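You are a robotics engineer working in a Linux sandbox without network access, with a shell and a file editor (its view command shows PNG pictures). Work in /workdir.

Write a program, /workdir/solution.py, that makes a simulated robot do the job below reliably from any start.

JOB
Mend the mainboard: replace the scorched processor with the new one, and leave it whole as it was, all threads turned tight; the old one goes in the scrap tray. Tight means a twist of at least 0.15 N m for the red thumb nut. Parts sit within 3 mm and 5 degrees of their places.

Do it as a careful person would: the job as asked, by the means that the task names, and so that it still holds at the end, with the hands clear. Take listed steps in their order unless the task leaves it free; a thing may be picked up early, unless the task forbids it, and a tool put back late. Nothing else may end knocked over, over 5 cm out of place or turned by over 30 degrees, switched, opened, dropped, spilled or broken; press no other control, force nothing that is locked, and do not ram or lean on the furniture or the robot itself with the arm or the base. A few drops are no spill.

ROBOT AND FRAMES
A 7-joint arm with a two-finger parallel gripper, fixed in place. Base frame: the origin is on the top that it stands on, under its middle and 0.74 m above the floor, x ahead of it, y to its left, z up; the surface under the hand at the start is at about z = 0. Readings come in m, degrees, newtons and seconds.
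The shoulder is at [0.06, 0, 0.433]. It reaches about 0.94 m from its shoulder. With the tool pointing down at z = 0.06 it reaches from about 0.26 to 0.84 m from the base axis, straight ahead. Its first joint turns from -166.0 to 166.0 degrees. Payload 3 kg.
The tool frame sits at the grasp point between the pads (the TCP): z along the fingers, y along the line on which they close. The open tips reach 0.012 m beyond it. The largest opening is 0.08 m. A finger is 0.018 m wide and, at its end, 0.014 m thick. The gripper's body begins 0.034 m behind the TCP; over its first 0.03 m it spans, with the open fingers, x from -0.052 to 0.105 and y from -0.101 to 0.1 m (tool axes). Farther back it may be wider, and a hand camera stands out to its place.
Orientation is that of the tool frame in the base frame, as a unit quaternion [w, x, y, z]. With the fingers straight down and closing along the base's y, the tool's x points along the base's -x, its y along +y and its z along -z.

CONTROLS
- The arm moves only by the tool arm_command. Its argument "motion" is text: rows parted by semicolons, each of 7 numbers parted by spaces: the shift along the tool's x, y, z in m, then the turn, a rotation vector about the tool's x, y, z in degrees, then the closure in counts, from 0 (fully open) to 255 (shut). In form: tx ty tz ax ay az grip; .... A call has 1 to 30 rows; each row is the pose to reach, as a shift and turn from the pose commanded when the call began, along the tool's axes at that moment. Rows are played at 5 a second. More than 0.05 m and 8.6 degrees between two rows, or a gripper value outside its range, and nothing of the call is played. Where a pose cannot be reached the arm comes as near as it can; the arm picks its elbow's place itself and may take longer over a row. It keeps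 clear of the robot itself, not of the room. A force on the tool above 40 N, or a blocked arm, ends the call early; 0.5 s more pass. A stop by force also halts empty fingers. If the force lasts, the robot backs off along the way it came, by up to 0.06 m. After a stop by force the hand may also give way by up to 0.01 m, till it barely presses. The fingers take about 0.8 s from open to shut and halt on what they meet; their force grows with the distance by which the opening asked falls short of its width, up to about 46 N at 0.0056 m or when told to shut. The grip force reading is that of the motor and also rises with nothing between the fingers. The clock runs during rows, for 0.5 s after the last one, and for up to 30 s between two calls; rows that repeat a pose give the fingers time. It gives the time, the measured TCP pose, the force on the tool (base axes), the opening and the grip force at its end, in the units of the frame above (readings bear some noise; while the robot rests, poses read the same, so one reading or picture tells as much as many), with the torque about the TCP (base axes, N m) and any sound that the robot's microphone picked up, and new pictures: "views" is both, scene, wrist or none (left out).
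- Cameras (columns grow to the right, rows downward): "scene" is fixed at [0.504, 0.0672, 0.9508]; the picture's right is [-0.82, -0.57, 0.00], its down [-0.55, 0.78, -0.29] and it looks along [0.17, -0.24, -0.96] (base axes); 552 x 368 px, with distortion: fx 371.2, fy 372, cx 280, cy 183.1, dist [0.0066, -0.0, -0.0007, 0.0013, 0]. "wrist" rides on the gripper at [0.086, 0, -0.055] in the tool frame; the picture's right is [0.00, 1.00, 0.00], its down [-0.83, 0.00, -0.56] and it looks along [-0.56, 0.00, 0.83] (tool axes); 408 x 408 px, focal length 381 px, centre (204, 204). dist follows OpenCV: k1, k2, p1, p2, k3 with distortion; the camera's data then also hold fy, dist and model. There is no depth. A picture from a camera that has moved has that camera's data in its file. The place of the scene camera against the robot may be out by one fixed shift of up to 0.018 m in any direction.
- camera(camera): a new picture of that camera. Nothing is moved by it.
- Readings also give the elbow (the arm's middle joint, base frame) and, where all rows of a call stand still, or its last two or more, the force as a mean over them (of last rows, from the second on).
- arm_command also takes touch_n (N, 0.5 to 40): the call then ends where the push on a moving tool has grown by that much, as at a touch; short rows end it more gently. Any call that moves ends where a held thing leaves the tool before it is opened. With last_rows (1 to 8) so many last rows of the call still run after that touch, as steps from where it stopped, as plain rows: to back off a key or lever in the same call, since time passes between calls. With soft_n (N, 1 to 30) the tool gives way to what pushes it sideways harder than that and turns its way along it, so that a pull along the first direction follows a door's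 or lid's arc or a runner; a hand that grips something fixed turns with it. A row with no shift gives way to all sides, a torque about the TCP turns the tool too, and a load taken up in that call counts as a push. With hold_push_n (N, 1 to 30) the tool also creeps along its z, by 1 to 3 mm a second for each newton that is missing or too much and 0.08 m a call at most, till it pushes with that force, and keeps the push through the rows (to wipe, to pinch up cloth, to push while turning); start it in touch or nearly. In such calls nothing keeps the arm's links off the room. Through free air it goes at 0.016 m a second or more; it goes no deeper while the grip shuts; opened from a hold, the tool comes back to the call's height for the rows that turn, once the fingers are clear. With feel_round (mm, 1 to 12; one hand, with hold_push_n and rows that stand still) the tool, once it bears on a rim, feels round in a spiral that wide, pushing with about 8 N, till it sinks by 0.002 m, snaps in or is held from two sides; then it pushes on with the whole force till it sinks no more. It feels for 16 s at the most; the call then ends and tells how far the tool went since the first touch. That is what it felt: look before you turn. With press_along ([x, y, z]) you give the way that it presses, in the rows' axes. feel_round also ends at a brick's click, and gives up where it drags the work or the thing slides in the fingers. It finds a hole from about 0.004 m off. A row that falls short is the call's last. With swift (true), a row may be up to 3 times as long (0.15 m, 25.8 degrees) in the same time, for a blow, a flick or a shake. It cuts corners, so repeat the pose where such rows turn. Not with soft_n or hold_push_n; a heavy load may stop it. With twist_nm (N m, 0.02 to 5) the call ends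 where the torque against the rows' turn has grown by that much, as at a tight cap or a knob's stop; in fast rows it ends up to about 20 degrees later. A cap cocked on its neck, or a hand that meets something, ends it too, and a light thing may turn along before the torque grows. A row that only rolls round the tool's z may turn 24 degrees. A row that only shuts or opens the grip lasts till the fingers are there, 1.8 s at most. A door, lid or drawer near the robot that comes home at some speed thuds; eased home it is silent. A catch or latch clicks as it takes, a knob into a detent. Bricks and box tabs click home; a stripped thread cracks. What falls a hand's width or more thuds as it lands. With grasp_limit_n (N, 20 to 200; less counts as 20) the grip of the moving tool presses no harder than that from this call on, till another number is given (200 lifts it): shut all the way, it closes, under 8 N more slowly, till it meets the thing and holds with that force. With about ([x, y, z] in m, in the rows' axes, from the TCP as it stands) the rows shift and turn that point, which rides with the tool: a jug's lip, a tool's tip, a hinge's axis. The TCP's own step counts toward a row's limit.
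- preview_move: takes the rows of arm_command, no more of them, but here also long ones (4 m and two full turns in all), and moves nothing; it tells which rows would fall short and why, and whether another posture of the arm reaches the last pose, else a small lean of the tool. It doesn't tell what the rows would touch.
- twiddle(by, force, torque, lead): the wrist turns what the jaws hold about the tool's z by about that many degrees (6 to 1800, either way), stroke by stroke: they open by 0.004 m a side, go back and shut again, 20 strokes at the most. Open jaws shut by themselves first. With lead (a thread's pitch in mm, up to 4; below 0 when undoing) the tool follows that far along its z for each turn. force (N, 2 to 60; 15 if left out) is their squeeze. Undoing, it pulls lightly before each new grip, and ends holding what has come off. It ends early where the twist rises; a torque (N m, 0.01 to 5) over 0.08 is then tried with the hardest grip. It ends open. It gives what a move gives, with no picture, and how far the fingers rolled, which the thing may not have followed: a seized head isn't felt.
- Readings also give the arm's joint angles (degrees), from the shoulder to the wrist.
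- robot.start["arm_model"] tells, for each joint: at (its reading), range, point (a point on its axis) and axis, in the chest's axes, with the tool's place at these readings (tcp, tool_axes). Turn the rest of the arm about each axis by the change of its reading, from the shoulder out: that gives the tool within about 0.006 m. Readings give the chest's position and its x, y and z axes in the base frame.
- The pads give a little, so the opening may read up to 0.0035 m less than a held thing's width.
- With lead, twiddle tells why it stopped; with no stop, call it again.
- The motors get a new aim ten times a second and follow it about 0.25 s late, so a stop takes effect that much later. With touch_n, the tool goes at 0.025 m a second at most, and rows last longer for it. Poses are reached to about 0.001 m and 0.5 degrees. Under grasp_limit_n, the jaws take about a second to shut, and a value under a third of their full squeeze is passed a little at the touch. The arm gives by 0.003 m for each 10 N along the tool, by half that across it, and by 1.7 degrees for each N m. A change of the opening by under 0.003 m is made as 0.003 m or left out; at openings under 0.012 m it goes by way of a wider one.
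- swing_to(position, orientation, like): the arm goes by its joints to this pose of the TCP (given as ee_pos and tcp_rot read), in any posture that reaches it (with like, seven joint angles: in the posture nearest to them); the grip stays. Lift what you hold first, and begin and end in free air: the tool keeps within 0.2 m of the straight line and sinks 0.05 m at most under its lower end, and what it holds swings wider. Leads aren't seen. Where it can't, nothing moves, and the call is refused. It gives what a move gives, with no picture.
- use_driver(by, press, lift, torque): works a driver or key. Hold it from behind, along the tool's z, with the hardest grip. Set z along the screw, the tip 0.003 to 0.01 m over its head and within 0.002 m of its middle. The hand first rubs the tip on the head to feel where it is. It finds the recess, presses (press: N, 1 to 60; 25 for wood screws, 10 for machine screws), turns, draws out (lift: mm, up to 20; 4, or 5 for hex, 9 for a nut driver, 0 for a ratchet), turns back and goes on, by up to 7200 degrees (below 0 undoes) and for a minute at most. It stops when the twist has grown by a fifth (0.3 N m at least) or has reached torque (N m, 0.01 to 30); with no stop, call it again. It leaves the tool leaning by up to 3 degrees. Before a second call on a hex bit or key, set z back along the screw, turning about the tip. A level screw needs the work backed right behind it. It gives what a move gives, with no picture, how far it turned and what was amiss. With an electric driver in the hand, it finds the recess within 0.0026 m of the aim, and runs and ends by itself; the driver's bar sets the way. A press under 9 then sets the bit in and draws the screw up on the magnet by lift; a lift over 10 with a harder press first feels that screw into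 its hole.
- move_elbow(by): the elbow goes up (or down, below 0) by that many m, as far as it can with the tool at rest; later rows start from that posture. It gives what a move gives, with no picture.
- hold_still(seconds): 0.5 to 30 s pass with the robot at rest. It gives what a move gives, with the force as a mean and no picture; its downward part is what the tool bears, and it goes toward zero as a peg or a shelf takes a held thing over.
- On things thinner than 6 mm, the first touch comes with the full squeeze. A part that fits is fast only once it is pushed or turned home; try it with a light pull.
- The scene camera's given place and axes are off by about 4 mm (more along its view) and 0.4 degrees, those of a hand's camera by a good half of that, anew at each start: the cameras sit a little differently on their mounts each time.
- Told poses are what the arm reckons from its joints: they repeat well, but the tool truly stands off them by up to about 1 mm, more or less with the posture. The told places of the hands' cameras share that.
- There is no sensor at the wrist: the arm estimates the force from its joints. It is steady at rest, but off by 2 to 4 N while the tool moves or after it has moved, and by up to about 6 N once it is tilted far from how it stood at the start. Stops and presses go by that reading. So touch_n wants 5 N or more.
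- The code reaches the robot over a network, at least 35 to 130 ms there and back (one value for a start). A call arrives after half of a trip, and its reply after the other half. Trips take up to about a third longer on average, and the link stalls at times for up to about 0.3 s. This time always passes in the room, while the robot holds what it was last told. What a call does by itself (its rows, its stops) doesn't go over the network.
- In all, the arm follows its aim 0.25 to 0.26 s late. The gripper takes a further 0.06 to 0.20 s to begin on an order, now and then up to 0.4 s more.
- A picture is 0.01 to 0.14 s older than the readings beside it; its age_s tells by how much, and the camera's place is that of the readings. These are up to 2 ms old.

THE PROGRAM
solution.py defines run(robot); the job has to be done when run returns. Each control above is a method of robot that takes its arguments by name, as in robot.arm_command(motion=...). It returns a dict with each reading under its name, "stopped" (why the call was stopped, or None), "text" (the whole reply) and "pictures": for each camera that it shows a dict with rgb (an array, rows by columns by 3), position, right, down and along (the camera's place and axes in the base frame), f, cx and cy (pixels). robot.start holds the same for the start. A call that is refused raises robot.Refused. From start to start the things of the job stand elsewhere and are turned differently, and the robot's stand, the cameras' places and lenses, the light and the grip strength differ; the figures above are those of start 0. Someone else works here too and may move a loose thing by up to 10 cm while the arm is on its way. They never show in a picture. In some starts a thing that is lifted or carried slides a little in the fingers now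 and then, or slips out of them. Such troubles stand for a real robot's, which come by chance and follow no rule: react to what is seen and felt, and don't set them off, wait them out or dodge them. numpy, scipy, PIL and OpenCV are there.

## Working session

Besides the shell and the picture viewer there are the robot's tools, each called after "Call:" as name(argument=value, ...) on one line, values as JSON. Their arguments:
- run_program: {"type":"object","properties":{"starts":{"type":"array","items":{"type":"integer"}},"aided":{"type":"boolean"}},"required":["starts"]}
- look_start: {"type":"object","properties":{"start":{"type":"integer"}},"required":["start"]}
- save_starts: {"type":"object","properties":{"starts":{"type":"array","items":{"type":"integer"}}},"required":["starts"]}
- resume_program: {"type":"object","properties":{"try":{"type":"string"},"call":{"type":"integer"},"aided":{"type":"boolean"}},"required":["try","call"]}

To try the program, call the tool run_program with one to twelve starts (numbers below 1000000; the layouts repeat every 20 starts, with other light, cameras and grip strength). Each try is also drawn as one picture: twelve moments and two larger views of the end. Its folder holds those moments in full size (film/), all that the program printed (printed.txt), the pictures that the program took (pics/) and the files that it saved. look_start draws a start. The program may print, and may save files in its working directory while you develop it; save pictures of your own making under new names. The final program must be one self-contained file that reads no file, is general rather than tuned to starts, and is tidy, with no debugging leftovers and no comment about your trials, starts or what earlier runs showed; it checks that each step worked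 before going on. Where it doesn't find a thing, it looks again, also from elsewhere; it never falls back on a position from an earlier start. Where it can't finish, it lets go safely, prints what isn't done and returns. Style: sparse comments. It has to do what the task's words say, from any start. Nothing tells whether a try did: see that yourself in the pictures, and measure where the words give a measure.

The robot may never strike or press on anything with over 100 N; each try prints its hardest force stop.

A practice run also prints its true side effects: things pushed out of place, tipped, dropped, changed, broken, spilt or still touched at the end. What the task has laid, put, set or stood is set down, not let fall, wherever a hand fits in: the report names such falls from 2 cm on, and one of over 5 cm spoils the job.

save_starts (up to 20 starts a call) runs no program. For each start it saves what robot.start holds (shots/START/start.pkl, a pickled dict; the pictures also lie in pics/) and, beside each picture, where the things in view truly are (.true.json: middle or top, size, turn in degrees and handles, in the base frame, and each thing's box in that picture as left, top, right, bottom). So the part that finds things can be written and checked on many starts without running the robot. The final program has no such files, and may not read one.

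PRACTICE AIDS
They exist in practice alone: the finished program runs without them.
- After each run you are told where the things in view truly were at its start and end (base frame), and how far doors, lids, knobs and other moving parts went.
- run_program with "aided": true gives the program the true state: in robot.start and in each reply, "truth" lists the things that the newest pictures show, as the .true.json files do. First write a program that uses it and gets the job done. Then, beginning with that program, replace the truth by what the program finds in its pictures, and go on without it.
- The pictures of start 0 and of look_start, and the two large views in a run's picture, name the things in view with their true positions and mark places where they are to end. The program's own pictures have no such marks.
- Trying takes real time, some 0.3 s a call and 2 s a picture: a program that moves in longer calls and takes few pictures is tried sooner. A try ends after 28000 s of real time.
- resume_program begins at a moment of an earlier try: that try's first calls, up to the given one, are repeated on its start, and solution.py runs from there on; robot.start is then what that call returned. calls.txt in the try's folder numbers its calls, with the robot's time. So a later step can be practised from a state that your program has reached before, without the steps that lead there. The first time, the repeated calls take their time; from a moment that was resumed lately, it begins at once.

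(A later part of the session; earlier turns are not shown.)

```bash
cd /workdir && ls && ls dev runs && cat dev/v_core.py && cat dev/v_models.py
```

```text
dev
pics
runs
shots
solution.py
start0
summ.py
dev:
V.py
base.py
crop.py
data.py
fitboard.py
fitparts.py
last.sh
mont.py
t1.py
v_core.py
v_models.py
vis.py

runs:
002_start1
003_start14
004_start14
005_start14
006_start14
007_start14
008_start14
009_start10
009_start17
009_start19
009_start4
009_start7
009_start8
010_start14
import itertools

import cv2
import numpy as np
from scipy.optimize import least_squares
from scipy.spatial.transform import Rotation

MM = 1e-3


# ---------------------------------------------------------------- geometry

def rot(axis, degrees):
    return Rotation.from_euler(axis, degrees, degrees=True).as_matrix()


def unit(v):
    v = np.asarray(v, float)
    return v / (np.linalg.norm(v, axis=-1, keepdims=True) + 1e-12)


def wrap(angle, period=360.0):
    return (angle + period / 2) % period - period / 2


class Pose:
    """A rigid frame; all lengths in this program are millimetres."""

    def __init__(self, p=(0, 0, 0), R=None):
        self.p = np.array(p, float)
        self.R = np.eye(3) if R is None else R

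    def __matmul__(self, other):
        return Pose(self.p + self.R @ other.p, self.R @ other.R)

    def __call__(self, points):
        return np.asarray(points, float) @ self.R.T + self.p

    def inv(self):
        return Pose(-self.R.T @ self.p, self.R.T)

    def nudged(self, step):
        return self @ Pose(step[:3], Rotation.from_rotvec(step[3:6], degrees=True).as_matrix())

    def step_to(self, other):
        rel = self.inv() @ other
        return np.r_[rel.p, Rotation.from_matrix(rel.R).as_rotvec(degrees=True)]

    def shifted(self, by):
        return Pose(self.p + by, self.R)

    def at_height(self, z):
        return Pose([self.p[0], self.p[1], z], self.R)

    @property
    def yaw(self):
        return np.degrees(np.arctan2(-self.R[0, 1], self.R[1, 1]))

    @property
    def tilt(self):
        return np.degrees(np.arccos(np.clip(self.R[2, 2], -1, 1)))


def flat(p, yaw=0.0):
    return Pose(p, rot('z', yaw))


def hand(p, yaw=0.0, pitch=0.0):
    """Tool pose, fingers down; a positive pitch lifts the camera's side."""
    return Pose(p, rot('z', yaw) @ rot('y', 180 + pitch))


def box(pose, low, high):
    return pose, np.array(low, float), np.array(high, float)


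def hidden(eye, points, boxes):
    """Which points lie behind one of the boxes, seen from the eye."""
    out = np.zeros(len(points), bool)
    for pose, low, high in boxes:
        back = pose.inv()
        origin = back(eye)
        way = back(points) - origin
        way[np.abs(way) < 1e-9] = 1e-9
        a, b = (low - origin) / way, (high - origin) / way
        enter, leave = np.minimum(a, b).max(1), np.maximum(a, b).min(1)
        out |= (enter < leave) & (leave > 0) & (enter < 1 - 1.5 / np.linalg.norm(way, axis=1))
    return out


# ---------------------------------------------------------------- pictures

LIGHT, BLUE, RED, GREEN, GOLD, BLACK, ANY = range(7)
CHANNELS = np.array([[.33, .34, .33], [-.8, -.2, 1], [1, -.6, -.4], [-.9, 1.5, -.6],
                     [.6, .4, -1], [0, -.3, -.9], [0, 0, 0]], np.float32)


class View:
    def __init__(self, picture, mount=np.zeros(6), tool=None, width=None):
        self.rgb = np.asarray(picture['rgb'], np.float32)
        self.smooth = cv2.GaussianBlur(self.rgb, (0, 0), 0.7)
        u, _, vt = np.linalg.svd(np.array([picture[k] for k in ('right', 'down', 'along')]).T)
        self.told = Pose(np.array(picture['position']) / MM, u @ vt)
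        self.focal = np.array([picture['f'], picture.get('fy', picture['f'])])
        self.centre = np.array([picture['cx'], picture['cy']]) - 0.5
        self.dist = picture.get('dist')
        self.tool = tool
        self.fingers = []
        if tool is not None:
            gap = width / 2 - 2
            self.fingers = [box(tool, (-11, gap, -40), (11, gap + 19, 14)),
                            box(tool, (-11, -gap - 19, -40), (11, -gap, 14)),
                            box(tool, (-13, gap, -40), (13, gap + 32, -4)),
                            box(tool, (-13, -gap - 32, -40), (13, -gap, -4))]
        self.remount(mount)

    def remount(self, mount):
        self.eye = self.told.nudged(mount)

    def project(self, points):
        local = (np.asarray(points, float) - self.eye.p) @ self.eye.R
        xy = local[..., :2] / np.maximum(local[..., 2:], 1.0)
        if self.dist is not None:
            k1, k2, p1, p2, k3 = self.dist
            x, y = xy[..., 0], xy[..., 1]
            r2 = np.minimum(x * x + y * y, 1.5)
            gain = 1 + r2 * (k1 + r2 * (k2 + r2 * k3))
            xy = np.stack([x * gain + 2 * p1 * x * y + p2 * (r2 + 2 * x * x),
                           y * gain + 2 * p2 * x * y + p1 * (r2 + 2 * y * y)], -1)
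        return xy * self.focal + self.centre

    def sees(self, points, boxes=(), margin=4):
        uv = self.project(points)
        inside = ((uv > margin) & (uv < np.array(self.rgb.shape[1::-1]) - 1 - margin)).all(-1)
        return inside & ~hidden(self.eye.p, points, list(boxes) + self.fingers)

    def sample(self, uv):
        uv = np.clip(uv, -1e4, 1e4).astype(np.float32)
        return cv2.remap(self.smooth, uv[..., 0], uv[..., 1], cv2.INTER_CUBIC,
                         borderMode=cv2.BORDER_REPLICATE)


# ---------------------------------------------------------------- edge models

def line(a, b, inward, channel, count=None, spacing=2.0):
    """Edge samples as rows: point, tangent, way to the channel's high side, channel, facing."""
    a, b = np.array(a, float), np.array(b, float)
    count = count or max(2, int(np.linalg.norm(b - a) / spacing) - 1)
    along = np.linspace(0, 1, count + 2)[1:-1, None]
    return np.hstack([a + along * (b - a),
                      np.tile(np.r_[unit(b - a), unit(inward), channel, 0], (count, 1))])


def outline(corners, z, channel, spacing=2.0, sign=1):
    corners = np.array([(x, y, z) for x, y in corners], float)
    return np.vstack([line(a, b, sign * (corners.mean(0) - (a + b) / 2), channel, spacing=spacing)
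                      for a, b in zip(corners, np.roll(corners, -1, 0))])


def rectangle(x0, x1, y0, y1, z, channel, spacing=2.0, sign=1):
    return outline([(x0, y0), (x1, y0), (x1, y1), (x0, y1)], z, channel, spacing, sign)


def arc(centre, radius, angles, channel):
    out = np.stack([np.cos(angles), np.sin(angles), 0 * angles], 1)
    return np.hstack([np.array(centre) + radius * out, np.cross([0, 0, 1], out), -out,
                      np.tile([channel, 0], (len(angles), 1))])


def circle(centre, radius, channel, count=12):
    return arc(centre, radius, np.linspace(0, 2 * np.pi, count, endpoint=False), channel)


def facing(edges, side):
    """Keep edges to the near (-1) or far (1) side of their block."""
    return np.c_[edges[:, :10], np.full(len(edges), side)]


def block(x0, x1, y0, y1, z0, z1, channel, spacing=2.0):
    return np.vstack([facing(rectangle(x0, x1, y0, y1, z0, channel, spacing), -1),
                      facing(rectangle(x0, x1, y0, y1, z1, channel, spacing), 1)])


class Model:
    def __init__(self, edges, solids):
        self.table = np.vstack(edges) if edges else None
        self.solids = solids

    def edges(self, eye):
        points = self.table[:, :3]
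        side = ((eye - points) * self.table[:, 6:9]).sum(1)
        return self.table[(side * self.table[:, 10] >= 0) & ~hidden(eye, points, self.boxes(Pose()))]

    def boxes(self, pose, grow=0.0):
        return [box(pose, np.subtract(low, grow), np.add(high, grow)) for low, high in self.solids]


class Turned(Model):
    """A red stack of cylinders (radius, from z, to z), known by its silhouette."""

    def __init__(self, steps):
        super().__init__([], [((-r, -r, z0), (r, r, z1)) for r, z0, z1 in steps])
        self.steps = steps

    def outlines(self, eye):
        rows, bearing = [], np.arctan2(eye[1], eye[0])
        for r, z0, z1 in self.steps:
            for z in (z0, z1):
                rim = circle((0, 0, z), r, RED, 40)
                rim[:, 6:9] = unit([0, 0, (z0 + z1) / 2] - rim[:, :3])
                rows.append(rim)
            spread = np.arccos(min(1, r / max(np.hypot(*eye[:2]), 1e-6)))
            for angle in (bearing - spread, bearing + spread):
                x, y = r * np.cos(angle), r * np.sin(angle)
                rows.append(line((x, y, z0), (x, y, z1), (-x, -y, 0), RED, 10))
        return np.vstack(rows)

    def edges(self, eye):
        rows = self.outlines(eye)
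        way = rows[:, :3] - eye + 1e-9
        nearest = -(way[:, :2] @ eye[:2]) / (way[:, :2] ** 2).sum(1)
        clear = np.ones(len(rows), bool)
        for r, z0, z1 in self.steps:
            a, b = (z0 + 0.03 - eye[2]) / way[:, 2], (z1 - 0.03 - eye[2]) / way[:, 2]
            along = np.clip(nearest, np.minimum(a, b), np.maximum(a, b))
            clear &= np.linalg.norm(eye[:2] + along[:, None] * way[:, :2], axis=1) > r - 0.03
        return rows[clear]


# ---------------------------------------------------------------- fitting

class Fit:
    """A model's edges paired with those of one picture."""

    def __init__(self, view, model, pose, reach, boxes):
        self.view, self.pose = view, pose
        edges = model.edges(pose.inv()(view.eye.p))
        edges = edges[view.sees(pose(edges[:, :3]), boxes)]
        self.expected = len(edges)
        self.points, self.normal, self.found = np.zeros((0, 3)), np.zeros((0, 2)), np.zeros((0, 2))
        if len(edges):
            self.pair(edges, reach)

    def pair(self, edges, reach):
        view, points, channel = self.view, edges[:, :3], edges[:, 9].astype(int)
        uv = view.project(self.pose(points))
        tangent = unit(view.project(self.pose(points + 0.1 * edges[:, 3:6])) - uv)
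        normal = tangent[:, ::-1] * [1, -1]
        inward = view.project(self.pose(points + 0.1 * edges[:, 6:9])) - uv
        normal *= np.sign((normal * inward).sum(1))[:, None]
        offsets = np.arange(-reach - 1, reach + 1.01, 0.5)
        across = uv[:, None] + offsets[:, None] * normal[:, None]
        colour = sum(view.sample(across + k * tangent[:, None]) for k in (-1.2, 0, 1.2)) / 3
        slope = colour[:, 2:] - colour[:, :-2]
        rise = np.where((channel == ANY)[:, None], np.linalg.norm(slope, axis=2) / 1.7,
                        (slope * CHANNELS[channel][:, None]).sum(2))
        before, here, after = rise[:, :-2], rise[:, 1:-1], rise[:, 2:]
        offsets = offsets[2:-2]
        peak = (here >= before) & (here > after) & (here > 2.5)
        merit = peak * np.sqrt(np.abs(here)) * np.exp(-0.7 * (offsets / reach) ** 2)
        best = merit.argmax(1)
        keep = np.flatnonzero(merit.max(1) > 0)
        at = keep, best[keep]
        bend = before[at] - 2 * here[at] + after[at]
        shift = offsets[at[1]] + 0.25 * (before[at] - after[at]) / bend
        self.points, self.normal = points[keep], normal[keep]
        self.found = uv[keep] + shift[:, None] * normal[keep]
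        self.rows = edges[keep]

    def misses(self, pose=None):
        pose = self.pose if pose is None else pose
        return ((self.view.project(pose(self.points)) - self.found) * self.normal).sum(1)

    @property
    def hits(self):
        return int((np.abs(self.misses()) < 1.2).sum())

    @property
    def score(self):
        return self.hits / (self.expected + 5)


def descend(residuals, x, rounds=3):
    """Gauss-Newton; residuals(x) gives the values and their weights."""
    for _ in range(rounds):
        values, weights = residuals(x)
        slopes = np.stack([(residuals(x + 0.01 * e)[0] - values) / 0.01 for e in np.eye(len(x))], 1)
        x = x - np.linalg.lstsq(slopes * weights[:, None], values * weights, rcond=None)[0]
    return x


def track(view, model, guess, freedom, boxes=(), reaches=(12, 8, 5, 3, 2), start=None):
    """Pull a model onto the picture; freedom is the spread allowed about the guess."""
    freedom = np.maximum(np.array(freedom, float), 1e-3)
    step = np.zeros(6) if start is None else guess.step_to(start)
    for reach in reaches:
        fit = Fit(view, model, guess.nudged(step), reach, boxes)

        def residuals(x):
            miss = fit.misses(guess.nudged(x))
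            weight = 1 / (1 + (miss / (0.4 * reach)) ** 2)
            return np.r_[miss, x], np.r_[weight / (0.4 * reach), 1 / freedom]

        step = descend(residuals, step)
    return Fit(view, model, guess.nudged(step), 2, boxes)


def solve_mount(fits):
    """The wrist camera's true seat on the hand, from one board seen from several sides."""
    start = flat(np.mean([fit.pose.p for fit in fits], 0) * [1, 1, 0], fits[0].pose.yaw)
    weights = [0.8 / (1 + (fit.misses() / 0.8) ** 2) for fit in fits]
    spread = np.r_[3, 3, 3, 0.4, 0.4, 0.4, 50, 50, 0.7, 0.05, 0.05, 50,
                   [0.3, 0.3, 0.3, 0.06, 0.06, 0.06] * len(fits)]

    def residuals(x):
        misses = []
        for fit, wobble in zip(fits, x[12:].reshape(-1, 6)):
            fit.view.remount(x[:6])
            misses.append(fit.misses(start.nudged(x[6:12] + wobble)))
        return np.concatenate(misses + [x]), np.concatenate(weights + [1 / spread])

    x = descend(residuals, np.zeros(len(spread)))
    return x[:6], start.nudged(x[6:12])


# ---------------------------------------------------------------- the parts

PORTS = [(-44, -28), (-15, 7), (15, 29), (35, 49)]
BOARD = Model(
    [rectangle(-70, 70, -62, 78, 13.6, BLUE, 4),
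     outline([(37.4, 40), (37.4, 21.75), (19.2, 40)], 13.6, LIGHT, 1.5),
     facing(line((-50, 57, 13.6), (50, 57, 13.6), (0, 1, 0), BLACK, 24), -1),
     facing(line((-50, 57, 20.1), (50, 57, 20.1), (0, 1, 0), BLACK, 24), 1)]
    + [block(x - 6, x + 6, 34.2, 46.2, 13.6, 15.2, BLACK, 1.5) for x in (-54, 54)]
    + [circle((x, -35, 21.7), 3.07, LIGHT, 10) for x in range(-30, 31, 10)]
    + [rectangle(a, b, -60.8, -45, 25.6, LIGHT, 2.5) for a, b in PORTS],
    [((a, -60.8, 13), (b, -45, 25.5)) for a, b in PORTS]
    + [((-50, 57, 13), (50, 72, 20)), ((-24, -24, 13), (24, 24, 27)),
       ((46, -4, 13), (54, 4, 41)), ((-54, -4, 13), (-46, 4, 41))])
```

```bash
cd /workdir && cat dev/base.py dev/vis.py dev/data.py dev/last.sh dev/mont.py dev/crop.py && cat dev/fitparts.py && nproc && free -g
```

```text
import numpy as np, cv2, json
np.set_printoptions(suppress=True)
from scipy.spatial.transform import Rotation as Rot

def qmat(q): return Rot.from_quat([q[1],q[2],q[3],q[0]]).as_matrix()
DOWN=np.diag([-1.,1,-1])
def down(yaw=0,pitch=0):
    return Rot.from_euler('z',yaw,degrees=True).as_matrix()@Rot.from_euler('y',pitch,degrees=True).as_matrix()@DOWN
def counts(w): return int(np.clip(round(255*(1-w/0.08)),0,255))
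class Arm:
    def __init__(s,robot,grip=0):
        s.r=robot; s.last=robot.start; s.grip=grip; s.sync(); s.truth=robot.start.get('truth')
    def sync(s): s.cp,s.cR=s.p,s.R
    @property
    def p(s): return np.array(s.last['ee_pos'])
    @property
    def R(s): return qmat(s.last['tcp_rot'])
    def note(s,r,tag=''):
        s.last=r
        e=Rot.from_matrix(s.R@DOWN).as_euler('zyx',degrees=True)
        print(tag,'|t',r['time'],'p',np.round(s.p*1e3,1),'err',np.round((s.p-s.cp)*1e3,1),'e',np.round(e,1),'F',r['force'],'T',r['torque'],'w',r['width'],r['gripper_force'],'|',' | '.join(l[:90] for l in r['text'].split('\n') if not l.startswith(('chest','elbow','truth','time','ee_pos','tcp_rot','force:','torque','width','gripper_f','joint'))))
        return r
    def rows(s,p,R,step=0.04,turn=7,n=None):
        d=s.cR.T@(np.array(p)-s.cp); a=Rot.from_matrix(s.cR.T@R).as_rotvec(degrees=True)
        n=n or max(1,int(np.ceil(max(np.linalg.norm(d)/step,np.linalg.norm(a)/turn))))
        return [list(d*k/n)+list(a*k/n)+[s.grip] for k in range(1,n+1)]
    def play(s,rows,tag='',**k):
        m='; '.join(' '.join(f'{v:.5f}' for v in r[:6])+f' {int(r[6])}' for r in rows)
        r=s.r.arm_command(motion=m,**k)
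        s.cp=s.cp+s.cR@np.array(rows[-1][:3]); s.cR=s.cR@Rot.from_rotvec(rows[-1][3:6],degrees=True).as_matrix()
        s.note(r,tag+(str(k) if k else ''))
        if 'out of reach' in r['text'] or 'passed its limit' in r['text']: raise SystemError('short')
        if r['stopped'] or 'hold_push_n' in k or 'soft_n' in k: s.sync()
        return r
    def go(s,p,R=None,step=0.04,hold=0,**k):
        R=s.cR if R is None else R
        while True:
            rows=s.rows(p,R,step); rows+=[rows[-1]]*hold
            if len(rows)<=30: return s.play(rows,f'go',**k)
            s.play(rows[:30])
    def yaw(s):
        y=np.degrees(np.arctan2(-s.cR[1,0],-s.cR[0,0])); ref=np.degrees(np.arctan2(s.p[1],s.p[0]-0.06))-s.last['joint angles'][6]
        return ref+(y-ref+180)%360-180
    def turn(s,yaw):
        d=yaw-s.yaw(); n=int(abs(d)//15)+1
        s.play([[0,0,0,0,0,-d*k/n,s.grip] for k in range(1,n+1)],'turn')
    def fine(s,p,R=None):
        s.go(p,R,step=0.01)
        for i in range(3):
            e=np.array(p)-s.p
            if np.abs(e[:2]).max()<0.00025: break
            s.go(s.cp+e)
    def jaws(s,w,**k):
        s.grip=counts(w); return s.play([[0]*6+[s.grip]],f'jaws {w}',**k)
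    def call(s,name,**k):
        r=s.note(getattr(s.r,name)(**k),name+str(k)); s.sync(); return r
    def pic(s,c='wrist'):
        r=s.r.camera(camera=c); s.truth=r.get('truth'); return r['pictures'][c]
    def look(s,target,dist,R):
        cam=np.array([0.086,0,-0.055]); al=np.array([-0.5628,0,0.8265])
        p=np.array(target)-R@(cam+al*dist)
        s.go(p,R); return s.pic()
def show(tr,names=('processor','finned cooler','red thumb nut','scorched processor','mainboard')):
    for t in tr or []:
        if t['name'] in names and 'centre' in t: print('    T',t['name'],t['centre'],t['yaw'],t['tilt'],t['foot_top_z'])
import json,glob,numpy as np,cv2
from PIL import Image
np.set_printoptions(suppress=True,precision=2,linewidth=170)
def load(f):
    if isinstance(f,tuple): f=glob.glob(f'/workdir/runs/{f[0]:03d}_*/pics/{f[1]:03d}_*.png')[-1]
    d=json.load(open(f[:-4]+'.json'))
    for k in('position','right','down','along','dist'):
        if k in d:d[k]=np.array(d[k],float)
    d['rgb']=np.array(Image.open(f).convert('RGB')); return d
def ray(d,u,v):
    r=d['along']+d['right']*(u-d['cx'])/d['f']+d['down']*(v-d['cy'])/d['f']; return r/np.linalg.norm(r)
def tri(obs):
    A=np.zeros((3,3));b=np.zeros(3)
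    for d,u,v in obs:
        r=ray(d,u,v);M=np.eye(3)-np.outer(r,r);A+=M;b+=M@d['position']
    return np.linalg.solve(A,b)
import json,glob,re,numpy as np,cv2
from PIL import Image
from vis import load
def toolpose(S,d):
    """tool pose from camera pose with the mount of the run's first picture (nominal if unknown)"""
    cam=S.View(d).told
    nom=S.Pose([85.7,0,-54.5],np.array([[0,-.8265,-.5628],[1,0,0],[0,-.5628,.8265]]))
    return cam@nom.inv()
def runviews(S,run):
    log=json.load(open(f'/workdir/runs/{run}/log.json'))
    fs=sorted(glob.glob(f'/workdir/runs/{run}/pics/*wrist.png'))[1:]
    out=[]
    for f,l in zip(fs,log):
        q=l['q']; tool=S.Pose(np.array(l['p'])*1e3,S.Rotation.from_quat([q[1],q[2],q[3],q[0]]).as_matrix())
        v=S.View(load(f),tool=tool,width=l['w']*1e3); v.truth=l['truth']; v.name=f; out.append(v)
    return out
def fview(S,f,w):
    d=load(f); v=S.View(d,tool=toolpose(S,d),width=w); v.name=str(f); return v
def draw(fits,scale=2,crop=None):
    v=fits[0].view
    im=cv2.resize(v.rgb.astype(np.uint8),None,fx=scale,fy=scale,interpolation=cv2.INTER_CUBIC)
    for f in fits:
        uv=(v.project(f.pose(f.points))+.5)*scale-.5; m=np.abs(f.misses())
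        for p,e in zip(uv,m):
            cv2.circle(im,(int(p[0]*16),int(p[1]*16)),20,(0,255,0) if e<0.6 else (255,255,0) if e<1.2 else (255,0,255),-1,cv2.LINE_AA,4)
    cv2.putText(im,' '.join(f'{f.score:.2f}' for f in fits),(5,20),0,.7,(255,0,255),2)
    return im
def sheet(ims,cols,out='/workdir/pics/m.png'):
    h=max(i.shape[0] for i in ims);w=max(i.shape[1] for i in ims)
    W=np.zeros((h*((len(ims)+cols-1)//cols),w*cols,3),np.uint8)
    for k,i in enumerate(ims): W[h*(k//cols):h*(k//cols)+i.shape[0],w*(k%cols):w*(k%cols)+i.shape[1]]=i
    Image.fromarray(W).save(out)
d=$(ls -d runs/* | tail -1); echo $d; grep -v "T mainboard\|^ *$" $d/printed.txt | head -${1:-60}; tail -1 $d/calls.txt; date
import sys,glob
from PIL import Image,ImageDraw
out,cols,scale=sys.argv[1],int(sys.argv[2]),float(sys.argv[3]); fs=sys.argv[4:]
ims=[Image.open(f).convert('RGB') for f in fs]
ims=[i.resize((int(i.width*scale),int(i.height*scale)),Image.BICUBIC) for i in ims]
w=max(i.width for i in ims);h=max(i.height for i in ims)
W=Image.new('RGB',(w*cols,h*((len(ims)+cols-1)//cols)))
for k,(i,f) in enumerate(zip(ims,fs)):
    ImageDraw.Draw(i).text((3,3),f.split('/')[-1][:-4],fill=(255,0,255)); W.paste(i,(w*(k%cols),h*(k//cols)))
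W.save(out)
from data import *
def crop(f,x0,y0,x1,y1,s,g=0.7):
    im=load(f)['rgb'][y0:y1,x0:x1]; im=(255*(im/255.)**g).astype(np.uint8)
    return cv2.resize(im,None,fx=s,fy=s,interpolation=cv2.INTER_CUBIC)
if __name__=='__main__':
    f7=sorted(glob.glob('/workdir/runs/009_start7/pics/*wrist.png'))
    sheet([crop((3,11),260,150,400,290,4),crop((4,33),110,240,280,408,3.3),crop(f7[-3],120,160,290,330,3.3),crop((8,109),120,110,270,260,3.7),crop((8,98),80,180,308,408,2.45),crop((8,107),150,300,290,408,4)],3)
import os,sys
os.system('cat v_core.py v_models.py > V.py')
import V as S
from V import *
from data import *
_line=S.line; CNT={}; state={'i':0,'n':None}
def line(a,b,inw,ch,count=None,spacing=2.0):
    if state['n'] is None: return _line(a,b,inw,ch,count,spacing)
    i=(state['n'],state['i']);state['i']+=1
    if i in CNT: return _line(a,b,inw,ch,CNT[i])
    r=_line(a,b,inw,ch,count,spacing);CNT[i]=len(r);return r
S.line=line
_o=Turned.outlines
Turned.outlines=lambda s,e:(lambda t:np.c_[t,np.arange(len(t))])(_o(s,e))
def occ(p,cooler=True,nuts=True):
    b=[]
    if cooler: b+=[box(p,(-28,-28,26),(28,28,55)),box(p,(-62,-10,26),(62,10,33))]
    if nuts: b+=[box(p,(s*50-12,-12,30),(s*50+12,12,72)) for s in(-1,1)]
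    return b
class A:
    def __init__(s,d): s.__dict__=d
def build(fn,d):
    state.update(i=0,n=fn.__name__); m=fn(A(d)); state['n']=None
    if m.table is not None: m.table=np.c_[m.table,np.arange(len(m.table))]
    return m
def fitdims(fn,D,fixed,items,its=4):
    keys=[k for k in D if k not in fixed]
    for it in range(its):
        M=build(fn,D)
        fits=[track(v,M,p,fr,b) for v,p,fr,b in items]
        if it<2: fits=[Fit(f.view,M,f.pose,6,x[3]) for f,x in zip(fits,items)]
        H=np.eye(len(keys))*0.3; g=np.zeros(len(keys))
        Ms=[build(fn,{**D,k:D[k]+0.01}) for k in keys]
        for f,(v,p,fr,b) in zip(fits,items):
            r=f.misses(); w=1/(1+(r/(3 if it<2 else 0.7))**2); idx=f.rows[:,11].astype(int); eye=f.pose.inv()(v.eye.p)
            tabs=[m.table if m.table is not None else m.outlines(eye) for m in Ms]
            Jp=np.stack([(f.misses(f.pose.nudged(e*0.01))-r)/0.01 for e in np.eye(6)],1)*w[:,None]
            Jd=np.stack([(((v.project(f.pose(t[idx,:3]))-f.found)*f.normal).sum(1)-r)/0.01 for t in tabs],1)*w[:,None]
            pr=1/np.maximum(fr,1e-3)
            Jp=np.vstack([Jp,np.diag(pr)]);Jd=np.vstack([Jd,np.zeros((6,len(keys)))]);rr=np.r_[r*w,pr*p.step_to(f.pose)]
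            Pj=np.eye(len(rr))-Jp@np.linalg.pinv(Jp); H+=Jd.T@Pj@Jd; g+=Jd.T@Pj@rr
        for k,x in zip(keys,-np.linalg.solve(H,g)): D[k]+=x
    print(fn.__name__,'score',np.round(np.percentile([f.score for f in fits],[0,10,50,100]),2),'rms %.2f'%np.sqrt(np.mean(np.concatenate([np.clip(f.misses(),-1,1) for f in fits])**2)))
    print({k:round(float(v),2) for k,v in D.items()})
    st=np.array([x[1].step_to(f.pose) for f,x in zip(fits,items)]); print('pose mean',st.mean(0),'sd',st.std(0))
    return fits
RUNS={}
for s in (10,19,4,17,7,8):
    V=runviews(S,f'009_start{s}')
    T={t['name']:t for v in V for t in v.truth if 'centre' in t}
    c=T['finned cooler']['centre']; p=flat([c[0]*1e3,c[1]*1e3,0])
    fits=[track(v,BOARD,p,[5,5,3,1,1,2],occ(p)) for v in V[1:5]]
    m,b=solve_mount(fits)
    for v in V: v.remount(m)
    for v in V[1:8]: v.board=track(v,BOARD,p,[5,5,3,1,1,2],occ(p)).pose
    e=np.array([p.step_to(v.board) for v in V[1:8]])
    if __name__=='__main__': print(s,'mount',m,'board',p.step_to(b),'sd',e.std(0))
    RUNS[s]=V,T
p=flat([530,-252.6,0])
E={i:fview(S,(7,i),80) for i in(89,91,93,95,87)}|{i:fview(S,(8,i),46) for i in(92,109,111,113,116,138,107,118,123)}|{i:fview(S,(8,i),37) for i in(96,98,100,103,126,133,135)}|{i:fview(S,(8,i),52) for i in(144,147,149,151)}|{i:fview(S,(8,i),21) for i in(160,166,168)}|{i:fview(S,(6,i),80) for i in(67,69,73)}
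m,b=solve_mount([track(E[i],BOARD,p,[5,5,3,1,1,2]) for i in(89,95,109,111,113,116)])
for v in E.values(): v.remount(m)
for i in (89,91,93,95,92,138,109,111,113,116): E[i].board=track(E[i],BOARD,b,[2,2,1,.3,.3,1]).pose
for i in (67,69): E[i].board=track(E[i],BOARD,b,[2,2,1,.3,.3,1],occ(b,1,0)).pose
def nut(g): return Turned([(g.r0,g.z0,g.z1),(g.r1,g.z1,g.z2),(g.r2,g.z2,g.z3),(g.r3,g.z3,g.z4)])
def chip(g):
    return Model([block(-g.s,g.s,-g.s,g.s,g.z0,g.z1,GREEN,1.5),rectangle(-g.l,g.l,-g.l,g.l,g.z2,ANY,1.2),line((g.g,g.l,g.z2),(g.l,g.g,g.z2),(1,1,0),GOLD,14)],[((-g.l,-g.l,1),(g.l,g.l,g.z2))])
def cooler(g):
    e=[]
    for k in range(13):
        x=(k-6)*g.pitch
        e+=[line((x-s*g.t,-g.w,g.z),(x-s*g.t,g.w,g.z),(s,0,0),LIGHT,4) for s in(-1,1)]
    for s in(-1,1):
        e+=[line((s*27,t*g.sw,g.sz),(s*g.sl,t*g.sw,g.sz),(0,-t,0),ANY,18) for t in(-1,1)]
        e+=[facing(line((s*g.sl,-g.sw,z),(s*g.sl,g.sw,z),(-s,0,0),ANY,14),f) for z,f in((g.sb,-1),(g.sz,1))]
        e+=[facing(circle((s*g.hx,0,z),g.hr,ANY,20),f) for z,f in((g.hz,-1),(g.hz2,1))]
        e+=[line((s*g.bx,t*g.w,g.bz),(s*g.bx,t*g.w,g.z),(0,-t,0),ANY,12) for t in(-1,1)]
        e+=[line((s*g.bx,t*10,g.bz),(s*g.bx,t*g.w,g.bz),(0,0,1),ANY,8) for t in(-1,1)]
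    return Model(e,[((-25.5,-25.5,4),(25.5,25.5,g.z-.2))])
if __name__=='__main__':
    print(m,b.p,b.yaw)
    items=[(v,v.board@Pose([s*50,0,31.7]),np.array([1,1,0,0,0,0]),occ(v.board,1,0)[:1]) for V,T in RUNS.values() for v in V[1:6] for s in(-1,1)]
    f1=fitdims(nut,dict(r0=7,r1=4,r2=10.8,z0=0,z1=10,z2=26,z3=37,z4=38,r3=10),[],items)
    items=[(E[i],E[i].board@Pose([0,0,21.7]),np.array([1,1,0,0,0,1]),[]) for i in(89,91,93,95,92,138)]
    for V,T in RUNS.values():
        c=T['processor']['centre']; items+=[(v,flat([c[0]*1e3,c[1]*1e3,15]),np.array([1,1,.3,0,0,1]),[]) for v in V[8:11]]
    f2=fitdims(chip,dict(s=18.8,z0=0,z1=1.6,l=15,z2=5,g=4),[],items)
    items=[(v,v.board@Pose([0,0,26.7]),np.array([1,1,0,0,0,1]),occ(v.board,0,1)) for V,T in RUNS.values() for v in V[1:4]]
    items+=[(E[i],E[i].board@Pose([0,0,26.7]),np.array([1,1,0,0,0,1]),[]) for i in(67,69)]
    items+=[(E[i],b@Pose([0,0,z]),np.array([1,1,.3,0,0,1]),[]) for i,z in((73,26.7),(151,26.7),(149,43),(147,70.3))]*3
    f3=fitdims(cooler,dict(pitch=4.2,t=.6,w=26,z=27,sw=9,sz=5,sb=3,sl=60,hx=50,hz=5,hz2=4,hr=3.3,bx=26,bz=3),['hx','sl'],items,6)
    items=[(V[11],flat(np.array(T['scrap tray']['centre'])*[1e3,1e3,0],T['scrap tray']['yaw']),np.array([1,1,0,0,0,1]),[]) for V,T in RUNS.values()]
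    def tray(g):
        return Model([facing(line(np.array(a)*[x,y,z],np.array(b)*[x,y,z],-np.add(a,b)*[1,1,0],GOLD,20),f) for x,y,z,f in((g.x0,g.y0,0,-1),(g.x,g.y,22,1)) for a,b in[((s,-.75,1),(s,.75,1)) for s in(-1,1)]+[((-.8,s,1),(.8,s,1)) for s in(-1,1)]],[])
    f4=fitdims(tray,dict(x0=45,y0=37.5,x=45,y=37.5),[],items)
    sheet([draw([f],1.3) for f in (f3[-2],f3[18],f3[1])],3)
2
               total        used        free      shared  buff/cache   available
Mem:               3           0           3           0           0           3
Swap:              0           0           0
```

View /workdir/start0/pics/000_scene.png

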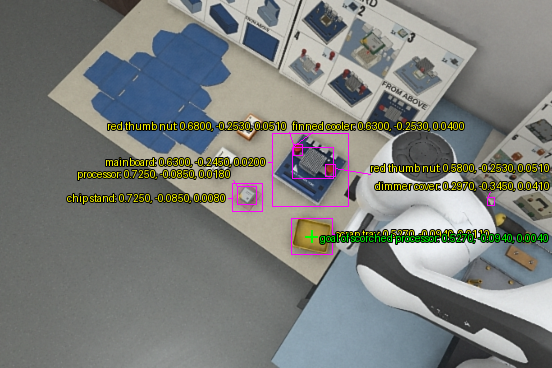

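View /workdir/start0/pics/000_wrist.png

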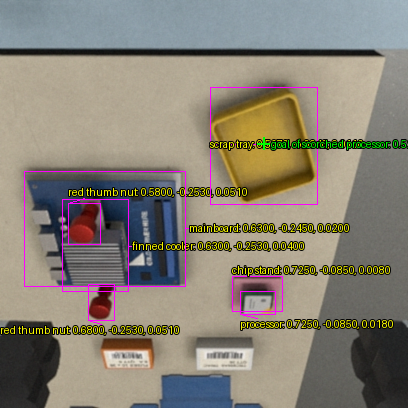

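```bash
cd /workdir && python dev/mont.py pics/m.png 4 0.85 $(for i in 0 1 2 3 4 5 6 7 8 9 10 11 12 13 14 15 16 17 18 19; do echo shots/$i/pics/000_scene.png; done) && python dev/mont.py pics/m2.png 6 0.75 runs/009_start7/pics/*wrist.png runs/008_start14/pics/{096,098,100,103,126,133,135,144,147,149,160}_wrist.png; ls runs/008_start14/pics | head -50; cat shots/3/pics/000_scene.true.json | head -120
```

```text
075_wrist.json
075_wrist.png
085_wrist.json
085_wrist.png
092_wrist.json
092_wrist.png
096_wrist.json
096_wrist.png
098_wrist.json
098_wrist.png
100_wrist.json
100_wrist.png
103_wrist.json
103_wrist.png
107_wrist.json
107_wrist.png
109_wrist.json
109_wrist.png
111_wrist.json
111_wrist.png
113_wrist.json
113_wrist.png
116_wrist.json
116_wrist.png
118_wrist.json
118_wrist.png
123_wrist.json
123_wrist.png
126_wrist.json
126_wrist.png
133_wrist.json
133_wrist.png
135_wrist.json
135_wrist.png
138_wrist.json
138_wrist.png
144_wrist.json
144_wrist.png
147_wrist.json
147_wrist.png
149_wrist.json
149_wrist.png
151_wrist.json
151_wrist.png
160_wrist.json
160_wrist.png
166_wrist.json
166_wrist.png
168_wrist.json
168_wrist.png
{"time_s": 0.0, "things": [{"name": "processor", "centre": [0.625, -0.135, 0.018], "size": [0.038, 0.038, 0.005], "yaw": 180.0, "tilt": 0, "foot_top_z": [0.015, 0.02], "box": [260, 223, 281, 244]}, {"name": "finned cooler", "centre": [0.53, -0.303, 0.04], "size": [0.12, 0.052, 0.027], "yaw": -180.0, "tilt": 0, "foot_top_z": [0.027, 0.054], "box": [240, 140, 282, 172]}, {"name": "red thumb nut", "centre": [0.58, -0.303, 0.051], "size": [0.022, 0.022, 0.038], "yaw": -180.0, "tilt": 0, "foot_top_z": [0.032, 0.07], "box": [239, 158, 249, 171]}, {"name": "red thumb nut", "centre": [0.48, -0.303, 0.051], "size": [0.022, 0.022, 0.038], "yaw": -180.0, "tilt":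 0, "foot_top_z": [0.032, 0.07], "box": [273, 135, 282, 148]}, {"name": "scrap tray", "top": [0.503, -0.105, 0.004], "size": [0.084, 0.069], "yaw": -178.0}, {"name": "scrap tray", "centre": [0.503, -0.105, 0.011], "size": [0.09, 0.075, 0.022], "yaw": -178.0, "tilt": 0, "foot_top_z": [0.0, 0.022], "box": [295, 191, 339, 236]}, {"name": "chip stand", "centre": [0.625, -0.135, 0.008], "size": [0.056, 0.056, 0.015], "yaw": 180.0, "tilt": 0, "foot_top_z": [0.0, 0.015], "box": [255, 218, 287, 250]}, {"name": "mainboard", "centre": [0.53, -0.295, 0.02], "size": [0.15, 0.15, 0.041], "yaw": -180.0, "tilt": 0, "foot_top_z": [0.0, 0.041], "box": [223, 125, 304, 201]}, {"name": "white triac carton", "centre": [0.735, -0.17, 0.009], "size": [0.075, 0.048, 0.018], "yaw": -90.0, "tilt": 0, "foot_top_z": [0.0, 0.018], "box": [208, 231, 242, 268]}, {"name": "cartridge fuse", "centre": [0.27, -0.169, 0.011], "size": [0.038, 0.01, 0.01], "yaw": -180.0, "tilt": 6, "foot_top_z": [0.005, 0.017], "box": [365, 136, 379, 147]}, {"name": "fuse rest", "centre": [0.27, -0.19, 0.005], "size": [0.03, 0.075, 0.01], "yaw": 180.0, "tilt": 0, "foot_top_z": [0.0, 0.01], "box": [353, 123, 379, 149]}, {"name": "cartridge fuse", "centre": [0.27, -0.213, 0.011], "size": [0.038, 0.01, 0.01], "yaw": -180.0, "tilt": 6, "foot_top_z": [0.005, 0.017], "box": [355, 124, 369, 135]}, {"name": "orange fuse carton", "centre": [0.735, -0.3, 0.009], "size": [0.066, 0.044, 0.018], "yaw": -90.0, "tilt": 0, "foot_top_z": [0.0, 0.018], "box": [180, 190, 211, 223]}]}
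```

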